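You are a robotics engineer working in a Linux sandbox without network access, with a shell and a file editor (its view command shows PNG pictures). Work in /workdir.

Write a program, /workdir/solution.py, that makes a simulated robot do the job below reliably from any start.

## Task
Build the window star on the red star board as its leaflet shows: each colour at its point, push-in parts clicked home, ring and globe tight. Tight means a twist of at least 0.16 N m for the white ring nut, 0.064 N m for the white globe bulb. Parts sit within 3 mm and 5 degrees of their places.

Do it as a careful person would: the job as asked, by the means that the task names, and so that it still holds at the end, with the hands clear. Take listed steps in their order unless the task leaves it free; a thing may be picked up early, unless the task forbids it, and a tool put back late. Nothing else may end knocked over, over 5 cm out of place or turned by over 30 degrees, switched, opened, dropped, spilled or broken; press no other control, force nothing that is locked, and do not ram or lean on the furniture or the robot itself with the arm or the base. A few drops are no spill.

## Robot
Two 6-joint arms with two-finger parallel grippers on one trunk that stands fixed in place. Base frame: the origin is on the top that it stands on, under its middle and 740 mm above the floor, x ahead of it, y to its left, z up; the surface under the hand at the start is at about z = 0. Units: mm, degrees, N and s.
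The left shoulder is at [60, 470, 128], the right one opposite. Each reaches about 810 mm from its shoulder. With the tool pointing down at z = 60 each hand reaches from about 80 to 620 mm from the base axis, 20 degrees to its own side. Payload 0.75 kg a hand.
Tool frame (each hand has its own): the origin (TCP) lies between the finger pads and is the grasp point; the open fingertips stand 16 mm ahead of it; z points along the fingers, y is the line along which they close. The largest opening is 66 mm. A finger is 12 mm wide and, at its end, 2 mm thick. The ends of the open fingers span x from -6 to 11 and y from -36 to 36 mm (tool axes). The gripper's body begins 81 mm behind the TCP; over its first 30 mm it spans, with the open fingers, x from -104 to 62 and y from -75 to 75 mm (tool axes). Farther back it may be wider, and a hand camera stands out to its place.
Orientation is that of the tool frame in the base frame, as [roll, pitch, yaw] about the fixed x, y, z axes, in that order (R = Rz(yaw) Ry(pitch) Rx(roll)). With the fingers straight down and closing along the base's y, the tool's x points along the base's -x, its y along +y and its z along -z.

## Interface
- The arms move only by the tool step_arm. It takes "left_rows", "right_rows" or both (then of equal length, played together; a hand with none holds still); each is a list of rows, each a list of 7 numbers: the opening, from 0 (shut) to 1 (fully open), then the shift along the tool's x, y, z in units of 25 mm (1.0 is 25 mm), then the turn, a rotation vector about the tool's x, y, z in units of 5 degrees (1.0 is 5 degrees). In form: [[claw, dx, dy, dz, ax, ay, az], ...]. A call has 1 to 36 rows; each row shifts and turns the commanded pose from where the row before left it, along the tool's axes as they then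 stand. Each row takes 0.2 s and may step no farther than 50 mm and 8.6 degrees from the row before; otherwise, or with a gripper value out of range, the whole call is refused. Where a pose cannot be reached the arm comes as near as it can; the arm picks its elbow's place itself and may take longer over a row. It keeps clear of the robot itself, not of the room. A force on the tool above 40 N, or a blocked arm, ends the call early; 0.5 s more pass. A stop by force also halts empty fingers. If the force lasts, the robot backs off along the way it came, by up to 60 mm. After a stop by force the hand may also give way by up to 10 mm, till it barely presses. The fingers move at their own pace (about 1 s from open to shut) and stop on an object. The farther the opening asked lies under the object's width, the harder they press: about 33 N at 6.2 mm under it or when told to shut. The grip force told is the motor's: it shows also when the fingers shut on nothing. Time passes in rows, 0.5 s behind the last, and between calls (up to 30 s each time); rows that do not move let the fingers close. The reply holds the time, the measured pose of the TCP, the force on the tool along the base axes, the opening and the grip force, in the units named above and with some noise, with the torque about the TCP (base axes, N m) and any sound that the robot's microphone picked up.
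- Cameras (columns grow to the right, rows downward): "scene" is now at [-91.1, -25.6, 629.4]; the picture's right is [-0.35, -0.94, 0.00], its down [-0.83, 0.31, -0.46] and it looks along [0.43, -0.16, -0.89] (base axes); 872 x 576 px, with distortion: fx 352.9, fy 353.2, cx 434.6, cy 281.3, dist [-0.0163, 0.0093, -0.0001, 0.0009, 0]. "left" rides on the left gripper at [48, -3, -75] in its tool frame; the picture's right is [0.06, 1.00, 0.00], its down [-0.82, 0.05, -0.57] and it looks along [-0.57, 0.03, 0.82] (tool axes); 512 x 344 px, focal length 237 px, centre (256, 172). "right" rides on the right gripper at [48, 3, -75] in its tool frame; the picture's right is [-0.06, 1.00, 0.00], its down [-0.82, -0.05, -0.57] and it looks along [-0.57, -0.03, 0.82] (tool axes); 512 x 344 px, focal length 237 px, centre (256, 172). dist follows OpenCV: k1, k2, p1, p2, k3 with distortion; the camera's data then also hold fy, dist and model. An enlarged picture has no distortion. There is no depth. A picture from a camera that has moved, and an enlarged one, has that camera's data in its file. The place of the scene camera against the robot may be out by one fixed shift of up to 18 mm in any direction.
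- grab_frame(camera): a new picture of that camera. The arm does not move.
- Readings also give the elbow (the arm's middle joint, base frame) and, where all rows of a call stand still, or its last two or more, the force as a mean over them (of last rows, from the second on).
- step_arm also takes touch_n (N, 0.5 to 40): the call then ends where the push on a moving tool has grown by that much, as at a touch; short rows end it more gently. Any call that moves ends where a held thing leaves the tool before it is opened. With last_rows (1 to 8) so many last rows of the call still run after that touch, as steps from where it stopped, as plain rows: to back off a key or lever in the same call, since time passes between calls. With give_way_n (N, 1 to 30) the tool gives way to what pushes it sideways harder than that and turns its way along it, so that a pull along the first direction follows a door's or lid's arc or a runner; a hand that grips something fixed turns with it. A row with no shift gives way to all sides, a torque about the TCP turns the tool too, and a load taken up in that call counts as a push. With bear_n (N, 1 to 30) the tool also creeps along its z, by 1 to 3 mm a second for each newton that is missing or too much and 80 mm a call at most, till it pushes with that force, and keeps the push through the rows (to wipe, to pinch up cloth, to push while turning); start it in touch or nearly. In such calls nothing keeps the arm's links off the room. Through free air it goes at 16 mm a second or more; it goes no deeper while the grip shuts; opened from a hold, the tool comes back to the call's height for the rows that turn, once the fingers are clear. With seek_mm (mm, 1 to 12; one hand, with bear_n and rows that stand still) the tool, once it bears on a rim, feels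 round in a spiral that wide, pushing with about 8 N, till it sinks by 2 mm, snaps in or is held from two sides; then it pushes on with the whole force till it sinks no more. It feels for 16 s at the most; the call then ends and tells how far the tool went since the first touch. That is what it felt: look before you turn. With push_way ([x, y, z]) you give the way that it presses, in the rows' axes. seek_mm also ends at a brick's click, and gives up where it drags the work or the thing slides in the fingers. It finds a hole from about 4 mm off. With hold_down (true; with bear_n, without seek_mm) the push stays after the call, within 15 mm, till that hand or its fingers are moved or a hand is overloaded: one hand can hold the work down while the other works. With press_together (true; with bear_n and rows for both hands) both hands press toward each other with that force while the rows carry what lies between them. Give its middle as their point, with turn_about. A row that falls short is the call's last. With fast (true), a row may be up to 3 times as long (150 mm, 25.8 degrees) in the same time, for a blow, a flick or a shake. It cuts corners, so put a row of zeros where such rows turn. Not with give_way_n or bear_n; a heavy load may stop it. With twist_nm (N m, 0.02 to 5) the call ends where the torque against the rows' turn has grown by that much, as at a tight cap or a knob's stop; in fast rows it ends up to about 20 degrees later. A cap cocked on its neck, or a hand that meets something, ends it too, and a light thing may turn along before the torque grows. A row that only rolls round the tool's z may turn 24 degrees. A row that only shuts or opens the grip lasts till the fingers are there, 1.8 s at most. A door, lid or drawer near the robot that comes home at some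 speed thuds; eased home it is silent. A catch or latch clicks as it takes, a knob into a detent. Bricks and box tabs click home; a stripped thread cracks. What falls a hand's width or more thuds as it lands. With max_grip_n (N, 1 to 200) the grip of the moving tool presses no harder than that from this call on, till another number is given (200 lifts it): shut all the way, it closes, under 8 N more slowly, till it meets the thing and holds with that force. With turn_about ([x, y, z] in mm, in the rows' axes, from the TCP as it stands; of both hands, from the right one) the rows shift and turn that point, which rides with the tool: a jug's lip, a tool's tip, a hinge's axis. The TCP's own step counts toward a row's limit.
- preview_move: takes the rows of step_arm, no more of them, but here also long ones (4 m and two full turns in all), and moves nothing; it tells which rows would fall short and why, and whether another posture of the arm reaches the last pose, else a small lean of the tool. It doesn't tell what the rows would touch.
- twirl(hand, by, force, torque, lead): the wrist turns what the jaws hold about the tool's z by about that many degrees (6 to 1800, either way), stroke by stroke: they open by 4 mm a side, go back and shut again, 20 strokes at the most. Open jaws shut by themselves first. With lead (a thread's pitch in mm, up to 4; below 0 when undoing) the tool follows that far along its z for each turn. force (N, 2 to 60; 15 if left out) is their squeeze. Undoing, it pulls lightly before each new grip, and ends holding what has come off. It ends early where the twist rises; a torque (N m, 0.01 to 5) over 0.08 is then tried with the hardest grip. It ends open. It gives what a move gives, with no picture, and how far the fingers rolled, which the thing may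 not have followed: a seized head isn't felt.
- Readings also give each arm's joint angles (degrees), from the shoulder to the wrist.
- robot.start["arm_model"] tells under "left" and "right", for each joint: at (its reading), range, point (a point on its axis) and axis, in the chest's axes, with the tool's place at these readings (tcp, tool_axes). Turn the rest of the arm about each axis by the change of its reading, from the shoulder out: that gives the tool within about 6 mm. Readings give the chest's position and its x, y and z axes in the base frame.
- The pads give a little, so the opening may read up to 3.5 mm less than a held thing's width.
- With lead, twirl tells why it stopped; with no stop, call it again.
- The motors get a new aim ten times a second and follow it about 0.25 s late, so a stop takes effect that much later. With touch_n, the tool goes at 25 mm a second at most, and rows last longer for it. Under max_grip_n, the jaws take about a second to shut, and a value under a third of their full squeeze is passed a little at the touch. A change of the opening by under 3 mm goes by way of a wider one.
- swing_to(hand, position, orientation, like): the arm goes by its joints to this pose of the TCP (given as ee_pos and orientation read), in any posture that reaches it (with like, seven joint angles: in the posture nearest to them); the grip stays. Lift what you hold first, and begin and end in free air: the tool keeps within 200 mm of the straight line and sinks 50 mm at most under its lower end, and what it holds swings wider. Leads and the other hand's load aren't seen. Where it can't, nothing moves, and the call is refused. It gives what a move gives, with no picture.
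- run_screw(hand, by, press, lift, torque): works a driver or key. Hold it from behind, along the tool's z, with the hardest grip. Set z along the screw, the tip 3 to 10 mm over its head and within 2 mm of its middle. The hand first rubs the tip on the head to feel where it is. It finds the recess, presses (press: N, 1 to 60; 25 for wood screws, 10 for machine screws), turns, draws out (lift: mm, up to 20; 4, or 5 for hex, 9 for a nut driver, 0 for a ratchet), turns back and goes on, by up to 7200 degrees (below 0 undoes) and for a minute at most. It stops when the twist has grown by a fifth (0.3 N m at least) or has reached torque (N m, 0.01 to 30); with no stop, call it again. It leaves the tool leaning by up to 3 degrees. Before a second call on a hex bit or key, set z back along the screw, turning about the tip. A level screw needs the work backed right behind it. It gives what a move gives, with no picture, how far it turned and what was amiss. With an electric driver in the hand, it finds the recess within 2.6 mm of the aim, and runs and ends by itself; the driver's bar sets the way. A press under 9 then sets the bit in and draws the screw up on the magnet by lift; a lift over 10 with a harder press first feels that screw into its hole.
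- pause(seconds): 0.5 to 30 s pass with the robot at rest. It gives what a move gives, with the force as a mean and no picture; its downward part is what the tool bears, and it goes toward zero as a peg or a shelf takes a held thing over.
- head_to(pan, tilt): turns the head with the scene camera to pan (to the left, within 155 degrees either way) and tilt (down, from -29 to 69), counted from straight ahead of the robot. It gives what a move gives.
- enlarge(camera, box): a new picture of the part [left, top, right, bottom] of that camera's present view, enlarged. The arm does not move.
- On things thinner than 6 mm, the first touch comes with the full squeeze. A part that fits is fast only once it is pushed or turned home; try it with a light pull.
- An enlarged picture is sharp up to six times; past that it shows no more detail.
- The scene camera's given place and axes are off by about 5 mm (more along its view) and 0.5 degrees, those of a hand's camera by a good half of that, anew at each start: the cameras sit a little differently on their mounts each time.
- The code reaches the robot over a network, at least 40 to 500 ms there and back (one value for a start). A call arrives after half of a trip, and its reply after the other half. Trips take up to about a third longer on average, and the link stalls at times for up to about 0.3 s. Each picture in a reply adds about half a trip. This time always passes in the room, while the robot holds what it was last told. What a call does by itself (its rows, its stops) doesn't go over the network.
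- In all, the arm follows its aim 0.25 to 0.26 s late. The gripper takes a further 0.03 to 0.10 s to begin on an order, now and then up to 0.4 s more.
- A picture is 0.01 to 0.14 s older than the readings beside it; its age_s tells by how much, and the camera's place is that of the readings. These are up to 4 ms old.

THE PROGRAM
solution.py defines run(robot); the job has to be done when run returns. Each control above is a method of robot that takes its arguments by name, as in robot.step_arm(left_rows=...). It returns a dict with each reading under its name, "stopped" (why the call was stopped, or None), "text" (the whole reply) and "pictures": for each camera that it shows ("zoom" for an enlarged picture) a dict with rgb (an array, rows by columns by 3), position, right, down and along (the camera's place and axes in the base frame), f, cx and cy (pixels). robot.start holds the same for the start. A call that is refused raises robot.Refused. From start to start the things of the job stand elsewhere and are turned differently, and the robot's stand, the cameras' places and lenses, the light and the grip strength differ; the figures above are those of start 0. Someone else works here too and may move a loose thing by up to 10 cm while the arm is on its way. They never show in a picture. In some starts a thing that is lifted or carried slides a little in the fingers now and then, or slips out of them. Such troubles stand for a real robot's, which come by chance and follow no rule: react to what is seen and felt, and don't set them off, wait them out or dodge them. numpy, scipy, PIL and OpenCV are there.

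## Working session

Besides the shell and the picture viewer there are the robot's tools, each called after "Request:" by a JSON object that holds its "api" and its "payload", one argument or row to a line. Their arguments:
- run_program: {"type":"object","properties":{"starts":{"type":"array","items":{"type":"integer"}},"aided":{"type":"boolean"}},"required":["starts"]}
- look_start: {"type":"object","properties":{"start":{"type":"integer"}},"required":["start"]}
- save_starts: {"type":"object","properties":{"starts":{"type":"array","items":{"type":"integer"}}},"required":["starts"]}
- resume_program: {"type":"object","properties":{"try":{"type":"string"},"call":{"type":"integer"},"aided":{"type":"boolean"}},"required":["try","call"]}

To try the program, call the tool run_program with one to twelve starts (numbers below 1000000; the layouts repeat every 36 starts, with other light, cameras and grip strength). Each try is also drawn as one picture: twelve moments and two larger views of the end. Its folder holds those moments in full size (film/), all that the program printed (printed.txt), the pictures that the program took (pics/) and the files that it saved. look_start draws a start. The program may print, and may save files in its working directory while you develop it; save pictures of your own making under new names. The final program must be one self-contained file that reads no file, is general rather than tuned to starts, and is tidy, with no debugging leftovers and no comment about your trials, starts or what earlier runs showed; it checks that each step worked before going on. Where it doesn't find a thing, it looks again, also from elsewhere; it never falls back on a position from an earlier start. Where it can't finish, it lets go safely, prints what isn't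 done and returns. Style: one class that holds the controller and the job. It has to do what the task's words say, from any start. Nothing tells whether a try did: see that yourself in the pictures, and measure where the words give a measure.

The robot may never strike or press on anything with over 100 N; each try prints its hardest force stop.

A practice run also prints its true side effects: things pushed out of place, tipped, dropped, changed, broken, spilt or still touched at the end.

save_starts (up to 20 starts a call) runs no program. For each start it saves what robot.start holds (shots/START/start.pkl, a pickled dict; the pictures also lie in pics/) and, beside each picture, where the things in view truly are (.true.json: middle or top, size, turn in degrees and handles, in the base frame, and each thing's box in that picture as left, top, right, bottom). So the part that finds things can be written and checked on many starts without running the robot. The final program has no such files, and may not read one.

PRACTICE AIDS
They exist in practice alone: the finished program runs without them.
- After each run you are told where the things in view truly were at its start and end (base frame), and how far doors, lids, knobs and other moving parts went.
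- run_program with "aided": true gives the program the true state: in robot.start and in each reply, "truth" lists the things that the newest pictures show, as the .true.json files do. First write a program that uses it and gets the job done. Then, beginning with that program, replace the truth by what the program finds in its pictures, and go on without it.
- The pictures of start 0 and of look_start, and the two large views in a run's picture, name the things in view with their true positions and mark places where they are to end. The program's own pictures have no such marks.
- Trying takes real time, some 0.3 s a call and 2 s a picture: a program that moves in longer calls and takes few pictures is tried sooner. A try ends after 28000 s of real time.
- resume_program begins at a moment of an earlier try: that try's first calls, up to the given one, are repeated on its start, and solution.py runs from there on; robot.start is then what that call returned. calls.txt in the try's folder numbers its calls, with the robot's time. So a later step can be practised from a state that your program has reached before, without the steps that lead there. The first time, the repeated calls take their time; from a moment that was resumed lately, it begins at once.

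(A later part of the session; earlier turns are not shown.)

Request:
{"api": "run_program", "payload": {
  "starts": [37,38,39,40,43,44,46,49,50,51,52,53],
  "aided": true
}}

```text
start 37: the program ran to its end; ended at 1122 s after 890 calls; force stops 0; side effects: none; picture: runs/025_start37/film.png
truly, at the start (base frame, mm): gold star middle [404.0, 210.0, 19.0], turned -90.0 degrees; silver reflector cup middle [201.0, -40.0, 7.0], turned 83.0 degrees; silver reflector cup middle [346.0, -247.0, 18.0], turned 118.0 degrees; silver reflector cup middle [335.0, -399.0, 18.0], turned -90.0 degrees; silver reflector cup middle [267.0, -249.0, 18.0], turned 124.0 degrees; silver reflector cup middle [405.0, -255.0, 18.0], turned -90.0 degrees; glass fuse middle [262.0, 178.0, 14.0], turned 142.0 degrees; white lamp holder middle [496.0, -556.0, 25.0], turned 98.0 degrees; white ring nut middle [427.0, -322.0, 17.0], turned -153.0 degrees; white globe bulb middle [450.0, -488.0, 41.0], turned 59.0 degrees; green lamp sleeve middle [221.0, -438.0, 20.0], turned 32.0 degrees; yellow push-in bulb middle [334.0, -509.0, 38.0], turned -87.0 degrees; green lamp sleeve middle [180.0, -279.0, 20.0], turned 80.0 degrees; red push-in bulb middle [436.0, -406.0, 38.0], turned -123.0 degrees; green lamp sleeve middle [215.0, -137.0, 20.0], turned 51.0 degrees; blue push-in bulb middle [268.0, -353.0, 38.0], turned 66.0 degrees
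truly, at the end (base frame, mm): gold star middle [376.0, -96.0, 45.0], turned -163.0 degrees; silver reflector cup middle [396.0, -16.0, 48.0], turned 83.0 degrees; silver reflector cup middle [316.0, -42.0, 48.0], turned -135.0 degrees; silver reflector cup middle [395.0, -153.0, 48.0], turned 2.0 degrees; silver reflector cup middle [314.0, -126.0, 48.0], turned 110.0 degrees; silver reflector cup middle [445.0, -85.0, 48.0], turned -127.0 degrees; white lamp holder middle [373.0, -85.0, 48.0], turned 35.0 degrees; white ring nut middle [373.0, -85.0, 59.0], turned 160.0 degrees; white globe bulb middle [373.0, -85.0, 87.0], turned -74.0 degrees; green lamp sleeve middle [314.0, -127.0, 43.0], turned 67.0 degrees; yellow push-in bulb middle [445.0, -85.0, 78.0], turned -26.0 degrees; green lamp sleeve middle [315.0, -42.0, 43.0], turned 79.0 degrees; red push-in bulb middle [396.0, -17.0, 78.0], turned -78.0 degrees; green lamp sleeve middle [445.0, -85.0, 43.0], turned 39.0 degrees; blue push-in bulb middle [315.0, -42.0, 78.0], turned 101.0 degrees; green lamp sleeve middle [394.0, -154.0, 43.0], turned -129.0 degrees

start 38: the program ran to its end; ended at 1316 s after 937 calls; force stops 0; side effects: none; picture: runs/025_start38/film.png
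truly, at the start (base frame, mm): gold star middle [389.0, 194.0, 19.0], turned -80.0 degrees; silver reflector cup middle [267.0, -398.0, 18.0], turned 180.0 degrees; silver reflector cup middle [199.0, -285.0, 7.0], turned -73.0 degrees; silver reflector cup middle [487.0, -564.0, 7.0], turned 27.0 degrees; silver reflector cup middle [181.0, -410.0, 7.0], turned 148.0 degrees; silver reflector cup middle [430.0, -244.0, 18.0], turned 70.0 degrees; glass fuse middle [184.0, -161.0, 3.0], turned 98.0 degrees; white lamp holder middle [262.0, -473.0, 36.0], turned 163.0 degrees; white ring nut middle [367.0, -334.0, 17.0], turned -15.0 degrees; white globe bulb middle [294.0, -576.0, 30.0], turned -159.0 degrees; green lamp sleeve middle [321.0, -266.0, 31.0], turned -11.0 degrees; yellow push-in bulb middle [451.0, -301.0, 38.0], turned -92.0 degrees; green lamp sleeve middle [317.0, -477.0, 31.0], turned -163.0 degrees; red push-in bulb middle [226.0, -203.0, 27.0], turned -170.0 degrees; green lamp sleeve middle [282.0, -337.0, 31.0], turned 135.0 degrees; blue push-in bulb middle [516.0, -365.0, 38.0], turned 139.0 degrees
truly, at the end (base frame, mm): gold star middle [376.0, -95.0, 45.0], turned -164.0 degrees; silver reflector cup middle [316.0, -41.0, 48.0], turned -25.0 degrees; silver reflector cup middle [397.0, -16.0, 48.0], turned 131.0 degrees; silver reflector cup middle [314.0, -126.0, 48.0], turned 27.0 degrees; silver reflector cup middle [394.0, -153.0, 48.0], turned -142.0 degrees; silver reflector cup middle [446.0, -86.0, 48.0], turned -13.0 degrees; white lamp holder middle [373.0, -85.0, 48.0], turned -155.0 degrees; white ring nut middle [373.0, -85.0, 59.0], turned -149.0 degrees; white globe bulb middle [373.0, -85.0, 87.0], turned -162.0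 degrees; green lamp sleeve middle [445.0, -86.0, 43.0], turned -4.0 degrees; yellow push-in bulb middle [445.0, -86.0, 78.0], turned -66.0 degrees; green lamp sleeve middle [394.0, -154.0, 43.0], turned -127.0 degrees; red push-in bulb middle [397.0, -17.0, 78.0], turned -169.0 degrees; green lamp sleeve middle [397.0, -17.0, 43.0], turned 159.0 degrees; blue push-in bulb middle [316.0, -41.0, 78.0], turned -161.0 degrees; green lamp sleeve middle [314.0, -126.0, 43.0], turned -34.0 degrees

start 39: the program ran to its end; ended at 525 s after 375 calls; force stops 0; side effects: none; picture: runs/025_start39/film.png
truly, at the start (base frame, mm): gold star middle [404.0, 210.0, 19.0], turned -90.0 degrees; silver reflector cup middle [230.0, -522.0, 14.0], turned -166.0 degrees; silver reflector cup middle [211.0, -191.0, 7.0], turned 142.0 degrees; silver reflector cup middle [309.0, -526.0, 18.0], turned 26.0 degrees; silver reflector cup middle [209.0, -322.0, 7.0], turned -77.0 degrees; silver reflector cup middle [299.0, -430.0, 18.0], turned 8.0 degrees; glass fuse middle [213.0, 25.0, 3.0], turned 44.0 degrees; white lamp holder middle [335.0, -365.0, 36.0], turned -29.0 degrees; white ring nut middle [109.0, -299.0, 6.0], turned 102.0 degrees; white globe bulb middle [508.0, -422.0, 41.0], turned 75.0 degrees; green lamp sleeve middle [393.0, -332.0, 31.0], turned 118.0 degrees; yellow push-in bulb middle [268.0, -374.0, 38.0], turned -119.0 degrees; green lamp sleeve middle [327.0, -289.0, 31.0], turned -173.0 degrees; red push-in bulb middle [495.0, -512.0, 38.0], turned -153.0 degrees; green lamp sleeve middle [217.0, -252.0, 20.0], turned -58.0 degrees; blue push-in bulb middle [430.0, -241.0, 38.0], turned 79.0 degrees
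truly, at the end (base frame, mm): gold star middle [404.0, 210.0, 19.0], turned -90.0 degrees; silver reflector cup middle [229.0, -522.0, 14.0], turned -165.0 degrees; silver reflector cup middle [211.0, -191.0, 7.0], turned 142.0 degrees; silver reflector cup middle [309.0, -526.0, 18.0], turned 26.0 degrees; silver reflector cup middle [209.0, -322.0, 7.0], turned -77.0 degrees; silver reflector cup middle [299.0, -430.0, 18.0], turned 8.0 degrees; glass fuse middle [169.0, -35.0, 3.0], turned 136.0 degrees; white lamp holder middle [335.0, -365.0, 36.0], turned -29.0 degrees; white ring nut middle [109.0, -299.0, 6.0], turned 102.0 degrees; white globe bulb middle [508.0, -422.0, 41.0], turned 75.0 degrees; green lamp sleeve middle [393.0, -332.0, 31.0], turned 118.0 degrees; yellow push-in bulb middle [268.0, -374.0, 38.0], turned -119.0 degrees; green lamp sleeve middle [327.0, -289.0, 31.0], turned -173.0 degrees; red push-in bulb middle [495.0, -512.0, 38.0], turned -153.0 degrees; green lamp sleeve middle [217.0, -252.0, 20.0], turned -58.0 degrees; blue push-in bulb middle [430.0, -241.0, 38.0], turned 79.0 degrees

start 40: the program ran to its end; ended at 1166 s after 912 calls; force stops 0; side effects: none; picture: runs/025_start40/film.png
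truly, at the start (base frame, mm): gold star middle [404.0, 210.0, 19.0], turned -90.0 degrees; silver reflector cup middle [388.0, -246.0, 18.0], turned 37.0 degrees; silver reflector cup middle [416.0, -320.0, 18.0], turned 177.0 degrees; silver reflector cup middle [198.0, -412.0, 7.0], turned 61.0 degrees; silver reflector cup middle [326.0, -406.0, 18.0], turned -25.0 degrees; silver reflector cup middle [245.0, -263.0, 18.0], turned 123.0 degrees; glass fuse middle [197.0, 5.0, 3.0], turned 2.0 degrees; white lamp holder middle [386.0, -422.0, 36.0], turned -4.0 degrees; white ring nut middle [322.0, -565.0, 6.0], turned 148.0 degrees; white globe bulb middle [321.0, -488.0, 41.0], turned -3.0 degrees; green lamp sleeve middle [199.0, -118.0, 20.0], turned 114.0 degrees; yellow push-in bulb middle [469.0, -406.0, 38.0], turned -32.0 degrees; green lamp sleeve middle [190.0, -237.0, 20.0], turned 54.0 degrees; red push-in bulb middle [489.0, -261.0, 40.0], turned -90.0 degrees; green lamp sleeve middle [325.0, -250.0, 31.0], turned -135.0 degrees; blue push-in bulb middle [478.0, -533.0, 38.0], turned 38.0 degrees
truly, at the end (base frame, mm): gold star middle [376.0, -96.0, 45.0], turned -163.0 degrees; silver reflector cup middle [446.0, -86.0, 48.0], turned 1.0 degrees; silver reflector cup middle [315.0, -42.0, 48.0], turned 121.0 degrees; silver reflector cup middle [395.0, -153.0, 48.0], turned 144.0 degrees; silver reflector cup middle [314.0, -126.0, 48.0], turned -72.0 degrees; silver reflector cup middle [396.0, -17.0, 48.0], turned 158.0 degrees; white lamp holder middle [373.0, -85.0, 48.0], turned 27.0 degrees; white ring nut middle [373.0, -85.0, 59.0], turned 38.0 degrees; white globe bulb middle [373.0, -85.0, 87.0], turned -151.0 degrees; green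 lamp sleeve middle [396.0, -17.0, 43.0], turned 100.0 degrees; yellow push-in bulb middle [445.0, -86.0, 78.0], turned 16.0 degrees; green lamp sleeve middle [315.0, -42.0, 43.0], turned 42.0 degrees; red push-in bulb middle [396.0, -17.0, 78.0], turned -125.0 degrees; green lamp sleeve middle [445.0, -86.0, 43.0], turned -146.0 degrees; blue push-in bulb middle [315.0, -42.0, 78.0], turned 100.0 degrees; green lamp sleeve middle [314.0, -127.0, 43.0], turned 12.0 degrees

start 43: the program ran to its end; ended at 1702 s after 1006 calls; force stops 0; side effects: none; picture: runs/025_start43/film.png
truly, at the start (base frame, mm): gold star middle [404.0, 210.0, 19.0], turned -90.0 degrees; silver reflector cup middle [214.0, -101.0, 7.0], turned -18.0 degrees; silver reflector cup middle [214.0, -34.0, 7.0], turned -19.0 degrees; silver reflector cup middle [239.0, -341.0, 18.0], turned -12.0 degrees; silver reflector cup middle [311.0, -263.0, 18.0], turned 135.0 degrees; silver reflector cup middle [232.0, -476.0, 16.0], turned -86.0 degrees; glass fuse middle [234.0, 78.0, 12.0], turned -171.0 degrees; white lamp holder middle [313.0, -567.0, 25.0], turned -59.0 degrees; white ring nut middle [419.0, -273.0, 17.0], turned 11.0 degrees; white globe bulb middle [508.0, -336.0, 41.0], turned 76.0 degrees; green lamp sleeve middle [333.0, -381.0, 31.0], turned -40.0 degrees; yellow push-in bulb middle [465.0, -492.0, 38.0], turned -4.0 degrees; green lamp sleeve middle [379.0, -568.0, 10.0], turned 7.0 degrees; red push-in bulb middle [412.0, -441.0, 38.0], turned -131.0 degrees; green lamp sleeve middle [247.0, -533.0, 31.0], turned 156.0 degrees; blue push-in bulb middle [181.0, -316.0, 27.0], turned 97.0 degrees
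truly, at the end (base frame, mm): gold star middle [378.0, -96.0, 45.0], turned -162.0 degrees; silver reflector cup middle [316.0, -42.0, 48.0], turned 105.0 degrees; silver reflector cup middle [396.0, -16.0, 48.0], turned 8.0 degrees; silver reflector cup middle [315.0, -127.0, 48.0], turned 1.0 degrees; silver reflector cup middle [445.0, -85.0, 48.0], turned 101.0 degrees; silver reflector cup middle [396.0, -152.0, 48.0], turned -160.0 degrees; white lamp holder middle [373.0, -84.0, 48.0], turned -92.0 degrees; white ring nut middle [373.0, -84.0, 59.0], turned 4.0 degrees; white globe bulb middle [373.0, -84.0, 87.0], turned -83.0 degrees; green lamp sleeve middle [445.0, -85.0, 43.0], turned -16.0 degrees; yellow push-in bulb middle [445.0, -85.0, 78.0], turned 7.0 degrees; green lamp sleeve middle [395.0, -153.0, 43.0], turned -160.0 degrees; red push-in bulb middle [396.0, -16.0, 78.0], turned -11.0 degrees; green lamp sleeve middle [315.0, -42.0, 43.0], turned -120.0 degrees; blue push-in bulb middle [315.0, -42.0, 78.0], turned 61.0 degrees; green lamp sleeve middle [396.0, -16.0, 43.0], turned 140.0 degrees

start 44: the program ran to its end; ended at 1185 s after 917 calls; force stops 0; side effects: none; picture: runs/025_start44/film.png
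truly, at the start (base frame, mm): gold star middle [404.0, 210.0, 19.0], turned -90.0 degrees; silver reflector cup middle [260.0, -250.0, 18.0], turned 57.0 degrees; silver reflector cup middle [180.0, -275.0, 7.0], turned 175.0 degrees; silver reflector cup middle [403.0, -545.0, 13.0], turned -20.0 degrees; silver reflector cup middle [227.0, -477.0, 13.0], turned -111.0 degrees; silver reflector cup middle [323.0, -250.0, 18.0], turned 101.0 degrees; glass fuse middle [184.0, -133.0, 3.0], turned -124.0 degrees; white lamp holder middle [360.0, -375.0, 36.0], turned 126.0 degrees; white ring nut middle [157.0, -194.0, 6.0], turned -60.0 degrees; white globe bulb middle [207.0, -544.0, 30.0], turned 110.0 degrees; green lamp sleeve middle [324.0, -559.0, 20.0], turned -23.0 degrees; yellow push-in bulb middle [252.0, -307.0, 38.0], turned -44.0 degrees; green lamp sleeve middle [520.0, -341.0, 31.0], turned 179.0 degrees; red push-in bulb middle [519.0, -272.0, 38.0], turned -45.0 degrees; green lamp sleeve middle [419.0, -318.0, 31.0], turned -133.0 degrees; blue push-in bulb middle [229.0, -359.0, 27.0], turned -73.0 degrees
truly, at the end (base frame, mm): gold star middle [376.0, -74.0, 45.0], turned -20.0 degrees; silver reflector cup middle [396.0, -18.0, 48.0], turned 70.0 degrees; silver reflector cup middle [315.0, -41.0, 48.0], turned -102.0 degrees; silver reflector cup middle [314.0, -126.0, 48.0], turned -74.0 degrees; silver reflector cup middle [393.0, -154.0, 48.0], turned 174.0 degrees; silver reflector cup middle [445.0, -86.0, 48.0], turned 70.0 degrees; white lamp holder middle [373.0, -85.0, 48.0], turned 152.0 degrees; white ring nut middle [373.0, -85.0, 59.0], turned -103.0 degrees; white globe bulb middle [373.0, -85.0, 87.0], turned 149.0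 degrees; green lamp sleeve middle [394.0, -154.0, 43.0], turned -36.0 degrees; yellow push-in bulb middle [445.0, -86.0, 78.0], turned -31.0 degrees; green lamp sleeve middle [396.0, -17.0, 43.0], turned -133.0 degrees; red push-in bulb middle [397.0, -17.0, 78.0], turned 4.0 degrees; green lamp sleeve middle [445.0, -86.0, 43.0], turned -122.0 degrees; blue push-in bulb middle [316.0, -42.0, 78.0], turned -49.0 degrees; green lamp sleeve middle [316.0, -42.0, 43.0], turned 144.0 degrees

start 46: the program ran to its end; ended at 1778 s after 1133 calls; force stops 1, the hardest at 40 N; side effects: none; picture: runs/025_start46/film.png
truly, at the start (base frame, mm): gold star middle [404.0, 210.0, 19.0], turned -90.0 degrees; silver reflector cup middle [212.0, -229.0, 7.0], turned 172.0 degrees; silver reflector cup middle [217.0, -174.0, 7.0], turned -81.0 degrees; silver reflector cup middle [180.0, -286.0, 7.0], turned 96.0 degrees; silver reflector cup middle [391.0, -339.0, 18.0], turned 143.0 degrees; silver reflector cup middle [205.0, -417.0, 7.0], turned -19.0 degrees; glass fuse middle [245.0, 19.0, 14.0], turned -123.0 degrees; white lamp holder middle [188.0, -351.0, 25.0], turned 169.0 degrees; white ring nut middle [439.0, -270.0, 17.0], turned -91.0 degrees; white globe bulb middle [402.0, -434.0, 41.0], turned -27.0 degrees; green lamp sleeve middle [404.0, -513.0, 31.0], turned 88.0 degrees; yellow push-in bulb middle [257.0, -417.0, 38.0], turned 125.0 degrees; green lamp sleeve middle [202.0, 3.0, 20.0], turned 139.0 degrees; red push-in bulb middle [354.0, -236.0, 38.0], turned -148.0 degrees; green lamp sleeve middle [332.0, -524.0, 31.0], turned 4.0 degrees; blue push-in bulb middle [392.0, -573.0, 27.0], turned 178.0 degrees
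truly, at the end (base frame, mm): gold star middle [377.0, -75.0, 45.0], turned -19.0 degrees; silver reflector cup middle [397.0, -17.0, 48.0], turned -152.0 degrees; silver reflector cup middle [316.0, -41.0, 48.0], turned 50.0 degrees; silver reflector cup middle [314.0, -126.0, 48.0], turned 72.0 degrees; silver reflector cup middle [445.0, -86.0, 48.0], turned 145.0 degrees; silver reflector cup middle [395.0, -154.0, 48.0], turned 77.0 degrees; white lamp holder middle [373.0, -85.0, 48.0], turned 15.0 degrees; white ring nut middle [373.0, -85.0, 59.0], turned -103.0 degrees; white globe bulb middle [373.0, -85.0, 87.0], turned -124.0 degrees; green lamp sleeve middle [396.0, -17.0, 43.0], turned -153.0 degrees; yellow push-in bulb middle [445.0, -86.0, 78.0], turned 147.0 degrees; green lamp sleeve middle [445.0, -86.0, 43.0], turned 103.0 degrees; red push-in bulb middle [396.0, -17.0, 78.0], turned 78.0 degrees; green lamp sleeve middle [315.0, -42.0, 43.0], turned 91.0 degrees; blue push-in bulb middle [315.0, -42.0, 78.0], turned 137.0 degrees; green lamp sleeve middle [394.0, -154.0, 43.0], turned 63.0 degrees

start 49: the program ran to its end; ended at 1078 s after 869 calls; force stops 0; side effects: none; picture: runs/025_start49/film.png
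truly, at the start (base frame, mm): gold star middle [404.0, 210.0, 19.0], turned -90.0 degrees; silver reflector cup middle [284.0, -245.0, 18.0], turned -176.0 degrees; silver reflector cup middle [335.0, -329.0, 18.0], turned -90.0 degrees; silver reflector cup middle [360.0, -447.0, 18.0], turned 89.0 degrees; silver reflector cup middle [273.0, -371.0, 18.0], turned -35.0 degrees; silver reflector cup middle [203.0, -287.0, 7.0], turned -57.0 degrees; glass fuse middle [252.0, -81.0, 14.0], turned 83.0 degrees; white lamp holder middle [328.0, -504.0, 36.0], turned 152.0 degrees; white ring nut middle [403.0, -343.0, 17.0], turned -94.0 degrees; white globe bulb middle [301.0, -568.0, 30.0], turned 108.0 degrees; green lamp sleeve middle [264.0, -312.0, 31.0], turned 26.0 degrees; yellow push-in bulb middle [454.0, -534.0, 38.0], turned 83.0 degrees; green lamp sleeve middle [202.0, -176.0, 20.0], turned -89.0 degrees; red push-in bulb middle [241.0, -233.0, 20.0], turned 94.0 degrees; green lamp sleeve middle [409.0, -263.0, 31.0], turned -170.0 degrees; blue push-in bulb middle [394.0, -546.0, 27.0], turned 132.0 degrees
truly, at the end (base frame, mm): gold star middle [377.0, -75.0, 45.0], turned -19.0 degrees; silver reflector cup middle [395.0, -153.0, 48.0], turned 68.0 degrees; silver reflector cup middle [446.0, -85.0, 48.0], turned -111.0 degrees; silver reflector cup middle [314.0, -126.0, 48.0], turned 99.0 degrees; silver reflector cup middle [316.0, -42.0, 48.0], turned 86.0 degrees; silver reflector cup middle [396.0, -17.0, 48.0], turned -43.0 degrees; white lamp holder middle [373.0, -85.0, 48.0], turned 171.0 degrees; white ring nut middle [373.0, -85.0, 59.0], turned -91.0 degrees; white globe bulb middle [301.0, -568.0, 30.0], turned 108.0 degrees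; green lamp sleeve middle [315.0, -42.0, 43.0], turned 50.0 degrees; yellow push-in bulb middle [445.0, -86.0, 78.0], turned 145.0 degrees; green lamp sleeve middle [396.0, -17.0, 43.0], turned -101.0 degrees; red push-in bulb middle [396.0, -17.0, 78.0], turned 78.0 degrees; green lamp sleeve middle [445.0, -86.0, 43.0], turned -158.0 degrees; blue push-in bulb middle [345.0, -614.0, 9.0], turned -97.0 degrees; green lamp sleeve middle [314.0, -126.0, 43.0], turned -137.0 degrees
ABORT

start 50: the program ran to its end; ended at 1281 s after 957 calls; force stops 0; side effects: none; picture: runs/025_start50/film.png
truly, at the start (base frame, mm): gold star middle [404.0, 210.0, 19.0], turned -90.0 degrees; silver reflector cup middle [346.0, -550.0, 12.0], turned -61.0 degrees; silver reflector cup middle [318.0, -416.0, 18.0], turned 86.0 degrees; silver reflector cup middle [275.0, -361.0, 18.0], turned -89.0 degrees; silver reflector cup middle [216.0, -339.0, 7.0], turned 25.0 degrees; silver reflector cup middle [375.0, -246.0, 18.0], turned 24.0 degrees; glass fuse middle [189.0, 71.0, 3.0], turned 40.0 degrees; white lamp holder middle [195.0, -437.0, 25.0], turned -31.0 degrees; white ring nut middle [251.0, -546.0, 13.0], turned -35.0 degrees; white globe bulb middle [446.0, -318.0, 41.0], turned 66.0 degrees; green lamp sleeve middle [217.0, -161.0, 20.0], turned -69.0 degrees; yellow push-in bulb middle [509.0, -247.0, 38.0], turned 64.0 degrees; green lamp sleeve middle [175.0, -289.0, 20.0], turned -74.0 degrees; red push-in bulb middle [212.0, -262.0, 27.0], turned -172.0 degrees; green lamp sleeve middle [213.0, -27.0, 20.0], turned -40.0 degrees; blue push-in bulb middle [194.0, -204.0, 27.0], turned 69.0 degrees
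truly, at the end (base frame, mm): gold star middle [377.0, -97.0, 45.0], turned -163.0 degrees; silver reflector cup middle [394.0, -153.0, 48.0], turned -46.0 degrees; silver reflector cup middle [314.0, -127.0, 48.0], turned 109.0 degrees; silver reflector cup middle [396.0, -16.0, 48.0], turned -67.0 degrees; silver reflector cup middle [316.0, -42.0, 48.0], turned 143.0 degrees; silver reflector cup middle [445.0, -86.0, 48.0], turned -11.0 degrees; white lamp holder middle [373.0, -85.0, 48.0], turned 96.0 degrees; white ring nut middle [373.0, -85.0, 59.0], turned 4.0 degrees; white globe bulb middle [373.0, -85.0, 87.0], turned -120.0 degrees; green lamp sleeve middle [315.0, -42.0, 43.0], turned -70.0 degrees; yellow push-in bulb middle [445.0, -86.0, 78.0], turned 88.0 degrees; green lamp sleeve middle [314.0, -127.0, 43.0], turned -62.0 degrees; red push-in bulb middle [396.0, -17.0, 78.0], turned -173.0 degrees; green lamp sleeve middle [396.0, -17.0, 43.0], turned -64.0 degrees; blue push-in bulb middle [315.0, -42.0, 78.0], turned 68.0 degrees; green lamp sleeve middle [394.0, -154.0, 43.0], turned 144.0 degrees

start 51: the program ran to its end; ended at 1418 s after 970 calls; force stops 0; side effects: none; picture: runs/025_start51/film.png
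truly, at the start (base frame, mm): gold star middle [404.0, 210.0, 19.0], turned -90.0 degrees; silver reflector cup middle [309.0, -263.0, 18.0], turned 19.0 degrees; silver reflector cup middle [217.0, -519.0, 7.0], turned -140.0 degrees; silver reflector cup middle [206.0, -171.0, 7.0], turned -22.0 degrees; silver reflector cup middle [244.0, -436.0, 18.0], turned 136.0 degrees; silver reflector cup middle [322.0, -325.0, 18.0], turned -147.0 degrees; glass fuse middle [240.0, 145.0, 14.0], turned -143.0 degrees; white lamp holder middle [424.0, -415.0, 36.0], turned 158.0 degrees; white ring nut middle [395.0, -287.0, 17.0], turned -12.0 degrees; white globe bulb middle [347.0, -563.0, 30.0], turned -64.0 degrees; green lamp sleeve middle [191.0, -358.0, 20.0], turned 21.0 degrees; yellow push-in bulb middle [343.0, -428.0, 38.0], turned 135.0 degrees; green lamp sleeve middle [252.0, -246.0, 31.0], turned -78.0 degrees; red push-in bulb middle [454.0, -283.0, 38.0], turned 28.0 degrees; green lamp sleeve middle [181.0, -408.0, 20.0], turned 45.0 degrees; blue push-in bulb middle [230.0, -364.0, 27.0], turned -159.0 degrees
truly, at the end (base frame, mm): gold star middle [377.0, -74.0, 45.0], turned -19.0 degrees; silver reflector cup middle [446.0, -85.0, 48.0], turned 150.0 degrees; silver reflector cup middle [395.0, -153.0, 48.0], turned -33.0 degrees; silver reflector cup middle [396.0, -16.0, 48.0], turned 3.0 degrees; silver reflector cup middle [315.0, -127.0, 48.0], turned 161.0 degrees; silver reflector cup middle [316.0, -41.0, 48.0], turned 149.0 degrees; white lamp holder middle [373.0, -85.0, 48.0], turned 50.0 degrees; white ring nut middle [373.0, -85.0, 59.0], turned -7.0 degrees; white globe bulb middle [347.0, -563.0, 30.0], turned -64.0 degrees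; green lamp sleeve middle [396.0, -16.0, 43.0], turned -98.0 degrees; yellow push-in bulb middle [445.0, -85.0, 78.0], turned 172.0 degrees; green lamp sleeve middle [445.0, -85.0, 43.0], turned -90.0 degrees; red push-in bulb middle [396.0, -16.0, 78.0], turned -101.0 degrees; green lamp sleeve middle [314.0, -126.0, 43.0], turned 44.0 degrees; blue push-in bulb middle [315.0, -42.0, 78.0], turned -122.0 degrees; green lamp sleeve middle [395.0, -153.0, 43.0], turned 131.0 degrees
ABORT

start 52: the program ran to its end; ended at 2294 s after 1922 calls; force stops 0; side effects: none; picture: runs/025_start52/film.png
truly, at the start (base frame, mm): gold star middle [371.0, 189.0, 19.0], turned 0.0 degrees; silver reflector cup middle [404.0, -244.0, 18.0], turned -111.0 degrees; silver reflector cup middle [403.0, -308.0, 18.0], turned 52.0 degrees; silver reflector cup middle [253.0, -510.0, 18.0], turned -1.0 degrees; silver reflector cup middle [337.0, -256.0, 18.0], turned 124.0 degrees; silver reflector cup middle [386.0, -555.0, 7.0], turned 162.0 degrees; glass fuse middle [194.0, 13.0, 3.0], turned 62.0 degrees; white lamp holder middle [311.0, -525.0, 36.0], turned -17.0 degrees; white ring nut middle [151.0, -128.0, 6.0], turned -144.0 degrees; white globe bulb middle [196.0, -494.0, 30.0], turned 164.0 degrees; green lamp sleeve middle [197.0, -294.0, 20.0], turned -128.0 degrees; yellow push-in bulb middle [362.0, -364.0, 38.0], turned 153.0 degrees; green lamp sleeve middle [462.0, -325.0, 31.0], turned -134.0 degrees; red push-in bulb middle [469.0, -373.0, 38.0], turned 168.0 degrees; green lamp sleeve middle [452.0, -419.0, 31.0], turned 20.0 degrees; blue push-in bulb middle [467.0, -511.0, 38.0], turned 11.0 degrees
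truly, at the end (base frame, mm): gold star middle [364.0, -79.0, 45.0], turned 53.0 degrees; silver reflector cup middle [444.0, -86.0, 48.0], turned -146.0 degrees; silver reflector cup middle [315.0, -43.0, 48.0], turned 163.0 degrees; silver reflector cup middle [314.0, -127.0, 48.0], turned -145.0 degrees; silver reflector cup middle [395.0, -17.0, 48.0], turned 160.0 degrees; silver reflector cup middle [394.0, -154.0, 48.0], turned -50.0 degrees; white lamp holder middle [373.0, -86.0, 48.0], turned -1.0 degrees; white ring nut middle [373.0, -86.0, 59.0], turned 157.0 degrees; white globe bulb middle [373.0, -86.0, 87.0], turned -174.0 degrees; green lamp sleeve middle [394.0, -154.0, 43.0], turned 65.0 degrees; yellow push-in bulb middle [445.0, -86.0, 78.0], turned 44.0 degrees; green lamp sleeve middle [445.0, -86.0, 43.0], turned -65.0 degrees; red push-in bulb middle [395.0, -17.0, 78.0], turned -133.0 degrees; green lamp sleeve middle [396.0, -17.0, 43.0], turned 66.0 degrees; blue push-in bulb middle [315.0, -43.0, 78.0], turned 69.0 degrees; green lamp sleeve middle [315.0, -43.0, 43.0], turned -56.0 degrees

start 53: the program ran to its end; ended at 1337 s after 1025 calls; force stops 0; side effects: none; picture: runs/025_start53/film.png
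truly, at the start (base frame, mm): gold star middle [404.0, 210.0, 19.0], turned -90.0 degrees; silver reflector cup middle [324.0, -283.0, 18.0], turned -173.0 degrees; silver reflector cup middle [449.0, -575.0, 7.0], turned -85.0 degrees; silver reflector cup middle [268.0, -425.0, 18.0], turned -83.0 degrees; silver reflector cup middle [387.0, -575.0, 7.0], turned 83.0 degrees; silver reflector cup middle [447.0, -263.0, 18.0], turned -148.0 degrees; glass fuse middle [186.0, -52.0, 3.0], turned -54.0 degrees; white lamp holder middle [213.0, -162.0, 25.0], turned 9.0 degrees; white ring nut middle [431.0, -352.0, 17.0], turned 5.0 degrees; white globe bulb middle [222.0, -529.0, 30.0], turned -160.0 degrees; green lamp sleeve middle [224.0, 49.0, 20.0], turned -93.0 degrees; yellow push-in bulb middle [395.0, -507.0, 38.0], turned -99.0 degrees; green lamp sleeve middle [199.0, -396.0, 20.0], turned -179.0 degrees; red push-in bulb middle [187.0, -296.0, 27.0], turned 145.0 degrees; green lamp sleeve middle [251.0, -326.0, 31.0], turned -5.0 degrees; blue push-in bulb middle [398.0, -416.0, 38.0], turned -7.0 degrees
truly, at the end (base frame, mm): gold star middle [376.0, -96.0, 45.0], turned -164.0 degrees; silver reflector cup middle [396.0, -16.0, 48.0], turned -139.0 degrees; silver reflector cup middle [314.0, -126.0, 48.0], turned -108.0 degrees; silver reflector cup middle [316.0, -42.0, 48.0], turned 49.0 degrees; silver reflector cup middle [394.0, -154.0, 48.0], turned 118.0 degrees; silver reflector cup middle [446.0, -86.0, 48.0], turned -173.0 degrees; white lamp holder middle [373.0, -85.0, 48.0], turned -5.0 degrees; white ring nut middle [373.0, -85.0, 59.0], turned -7.0 degrees; white globe bulb middle [373.0, -85.0, 87.0], turned -137.0 degrees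; green lamp sleeve middle [396.0, -17.0, 43.0], turned -104.0 degrees; yellow push-in bulb middle [445.0, -86.0, 78.0], turned -86.0 degrees; green lamp sleeve middle [394.0, -154.0, 43.0], turned -157.0 degrees; red push-in bulb middle [396.0, -17.0, 78.0], turned 109.0 degrees; green lamp sleeve middle [315.0, -42.0, 43.0], turned 18.0 degrees; blue push-in bulb middle [315.0, -42.0, 78.0], turned 41.0 degrees; green lamp sleeve middle [445.0, -86.0, 43.0], turned 143.0 degrees
```

```bash
cd /workdir; python exp/sumlog.py 025 37 38 39 40 43 44 46 49 50 51 52 53 | cut -c1-900; grep -h "END" runs/025_start*/log.txt | tr '\n' ' '; grep -h "left the tool" runs/025_start*/log.txt | grep TROUBLE | grep -v TEST | cut -c1-100
```

```text
37: @294 nut(0 t0/0/0) T:dropped @323 nut(7 t51/6/45) p-0 | @536 cup(1 t0/0/0) T:dropped @557 cup(1 t0/0/0) p3 | @595 cup(1 t0/0/0) p19 p1 | @738 orange(1 t0/15/15) T:dropped @759 orange(10 t88/33/55) p1! | END 1122s
38: @69 holder(0 t0/0/0) T:dropped @99 holder(0 t0/0/0) p1! | @138 sleeve(1 t0/15/15) T:whereitwas @149 sleeve(1 t0/15/15) p1! | @362 nut(0 t0/0/0) T:dropped @392 nut(1 t0/0/0) p-2 | @599 cup(1 t0/0/0) <thud@612> T:dropped @618 cup(1 t0/0/0) p1 | @784 orange(1 t0/15/15) @786 orange(1 t0/15/15) p0! | END 1316s
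39: @14 fuse(1 t90/0/0) T:whereitwas @35 fuse(1 t90/0/0) T:whereitwas @48 fuse(4 t90/0/0) @50 fuse(18 t90/0/0 >) @79 fuse(0 t90/0/0) @81 fuse(9 t90/0/0) p-9 p-2 p16 p12 p14 T:notgohome @191 fuse(1 t90/0/0) T:whereitwas @202 fuse(2 t90/0/0) T:whereitwas @213 fuse(4 t90/0/0) T:whereitwas @226 fuse(4 t90/0/0) @228 fuse(8 t90/0/0 >) @249 fuse(0 t90/0/0) p16 p16 p16 p17 p14 T:notgohome @334 fuse(1 t90/0/0) T:whereitwas @345 fuse(3 t90/0/0) T:whereitwas @356 fuse(4 t90/0/0) T:whereitwas @369 fuse(1 t90/0/0) END 524s
40: @224 sleeve(15 t0/25/25 >) @248 sleeve(0 t0/0/0) p2! | @328 nut(1 t0/0/0) <thud@343> T:dropped @361 nut(4 t0/25/25) p-1 | @515 cup(1 t0/0/0) <thud@528> T:dropped @536 cup(1 t0/0/0) p-0 | @744 orange(1 t0/15/15) T:dropped @765 orange(10 t85/30/55) p0! | END 1166s
43: @19 fuse(3 t90/20/20) T:dropped @59 fuse(10 t90/12/0 >) @80 fuse(0 t90/0/0) p1! | @115 holder(0 t0/0/0) T:dropped @145 holder(17 t97/7/8 >) @167 holder(12 t98/36/62) p1! | @320 sleeve(24 t95/19/14 >) @342 sleeve(10 t96/34/62) p-0! | @544 cup(2 t0/15/15) T:dropped @573 cup(2 t0/15/15) p-1 | @826 orange(1 t0/15/15) @828 orange(1 t0/15/15) p1! | END 1702s
44: @12 fuse(0 t90/0/0) T:whereitwas @31 fuse(0 t90/0/0) T:dropped @56 fuse(1 t90/0/0) p1! | @87 holder(0 t0/0/0) T:dropped @110 holder(0 t0/0/0) p1! | @205 sleeve(0 t0/0/0) <thud@219> T:dropped @226 sleeve(0 t0/0/0) p1! | END 1185s
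46: @19 fuse(0 t90/0/0) T:force @85 fuse(0 t90/0/0) p1! | @115 holder(1 t0/0/0) T:dropped @145 holder(11 t96/34/62) p0! | @258 sleeve(0 t0/0/0) T:dropped @287 sleeve(0 t0/0/0) p2! | @366 sleeve(22 t96/14/14 >) @388 sleeve(10 t96/34/62) p0! | @783 red(8 t87/32/55) p12 p1! | @838 blue(6 t0/15/15) T:whereitwas @855 blue(6 t0/15/15) T:whereitwas @872 blue(6 t0/15/15) T:whereitwas @891 blue(6 t0/0/0) <thud@904> T:dropped @917 blue(9 t87/32/55) p1! | T:tobeseen @997 purple(18 t83/7/4 >) @1020 purple(8 t86/31/55) p-0! | END 1778s
49: @362 cup(2 t0/15/15) T:dropped @384 cup(2 t0/15/15) p-0 | @533 cup(28 t180/35/55 >) @556 cup(13 t90/28/62) p-0 | @588 yellow(1 t0/15/15) @590 yellow(1 t0/15/15) p0! | @645 blue(1 t0/15/15) <thud@658> T:dropped T:atthepart T:atthepart T:atthepart T:atthepart T:atthepart T:atthepart T:atthepart T:atthepart T:atthepart T:atthepart T:atthepart T:atthepart T:atthepart T:atthepart ABORT
50: @93 sleeve(1 t0/15/15) <thud, thud@94> T:dropped @118 sleeve(1 t0/15/15) p2! | @334 nut(2 t20/5/15) <thud@348> T:dropped @361 nut(0 t0/0/0) p1 | @734 orange(1 t0/15/15) T:dropped @764 orange(9 t85/30/55) p0! | @818 globe(6 t68/33/35) @820 globe(2 t37/12/25) @822 globe(2 t26/2/25) @824 globe(2 t15/10/25) @826 globe(3 t4/21/25) T:notgohome @862 globe(7 t68/13/55) p-1 | END 1281s
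51: @72 holder(0 t0/0/0) <thud@94> T:dropped @101 holder(22 t98/15/8 >) @125 holder(11 t98/36/62) p-0! | @183 sleeve(2 t0/15/15) <thud@197> T:dropped @204 sleeve(3 t0/15/15) p1! | @305 sleeve(19 t95/19/14 >) @328 sleeve(10 t96/34/62) p0! | @491 cup(2 t0/15/15) p21 p1 | T:atthepart T:atthepart T:atthepart @777 red(17 t41/16/35) T:whereitwas @788 red(31 t88/12/4 >) T:onthepart @820 red(23 t88/12/4 >) T:whereitwas @829 red(13 t89/1/4 >) @851 red(8 t86/31/55) p1! | @913 orange(5 t0/0/0) <thud@926> T:dropped T:atthepart T:atthepart T:atthepart T:atthepart T:atthepart T:atthepart T:atthepart ABORT
52: @14 fuse(0 t90/0/0) p2 p12 p13 p14 p14 p13 T:notgohome @130 fuse(1 t90/0/0) p7 p8 p7 p7 p8 p7 T:notgohome @261 fuse(3 t90/0/0) p15 p14 p15 p14 p14 p2! | @340 holder(0 t0/0/0) T:whereitwas @351 holder(0 t0/0/0) p20 p2! | @435 sleeve(1 t0/15/15) <thud@448> T:dropped @455 sleeve(1 t0/15/15) p1! | @620 nut(0 t0/0/0) p6 p5 | @755 cup(2 t0/15/15) p23 p22 p1 | @814 cup(2 t0/15/15) p23 p23 p23 p22 p23 p-0 | @929 cup(1 t0/0/0) p25 p23 p6 p5 p5 | @1027 cup(1 t0/0/0) p32 p30 p31 p9 p31 p31 T:notgohome @1122 cup(2 t0/0/0) p32 p32 p32 p32 p32 p11 T:notgohome @1204 cup(2 t0/0/0) p11 p9 p30 p11 p10 T:notgohome @1319 cup(2 t0/15/15) p11 p10 p10 p10 p10 p10 T:notgohome @1482 cup(2 t0/0/0) p31 p-2 | @1529 cup(1 t0/0/0) <thud@1548> T:dropped @1556 cup(1 t0/0/0) p-1 | @1588 yellow(1 t0/15/15) T:dropped @1609 yellow(13 t86/4/4 >) @1632 yellow(8 t86/31/55) p13 p13 p13 p13 p2! | END 2294s
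53: @14 fuse(0 t90/0/0) T:dropped @48 fuse(9 t90/20/20) p-2! | @122 sleeve(1 t0/15/15) T:whereitwas @135 sleeve(1 t0/15/15) p2! | @358 nut(0 t0/0/0) T:dropped @391 nut(4 t0/15/15) T:whereitwas @411 nut(8 t0/15/15) T:whereitwas @432 nut(11 t0/15/15) T:whereitwas @452 nut(14 t0/0/0) p-0 | @860 purple(1 t0/15/15) <thud@873> T:dropped @879 purple(13 t85/5/4 >) @902 purple(8 t86/31/55) p1! | END 1337s
[890 1122s] END {} {'snap': 12} [937 1316s] END {} {'snap': 12, 'thud': 1} [375 524s] END {'glass fuse': 1, 'white lamp holder': 1, 'green lamp sleeve': 5, 'gold star': 1, 'white ring nut': 1, 'silver reflector cup': 5, 'yellow bulb': 1, 'red bulb': 1, 'blue bulb': 1, 'orange bulb': 1, 'purple bulb': 1, 'white globe bulb': 1} {} [912 1166s] END {} {'snap': 12, 'thud': 2} [1006 1702s] END {} {'snap': 12} [917 1185s] END {} {'snap': 12, 'thud': 1} [1133 1778s] END {} {'snap': 12, 'thud': 1} [957 1281s] END {} {'snap': 12, 'thud': 3} [1922 2294s] END {} {'snap': 12, 'thud': 2} [1025 1337s] END {} {'snap': 12, 'thud': 1} 
```

```bash
cd /workdir && ls && wc -l src/*.py
```

```text
data
dev.py
ed.py
exp
mk.sh
pics
runs
shots
solution.py
solution_022.py
src
src_021
src_022
src_024
star.py
start0
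tmp
   233 src/a_head.py
   114 src/b_shapes.py
   175 src/c_kit.py
   218 src/d_fit.py
   277 src/f_plan.py
   247 src/fb_find.py
   361 src/g_control.py
   401 src/h_job.py
  2026 total
```

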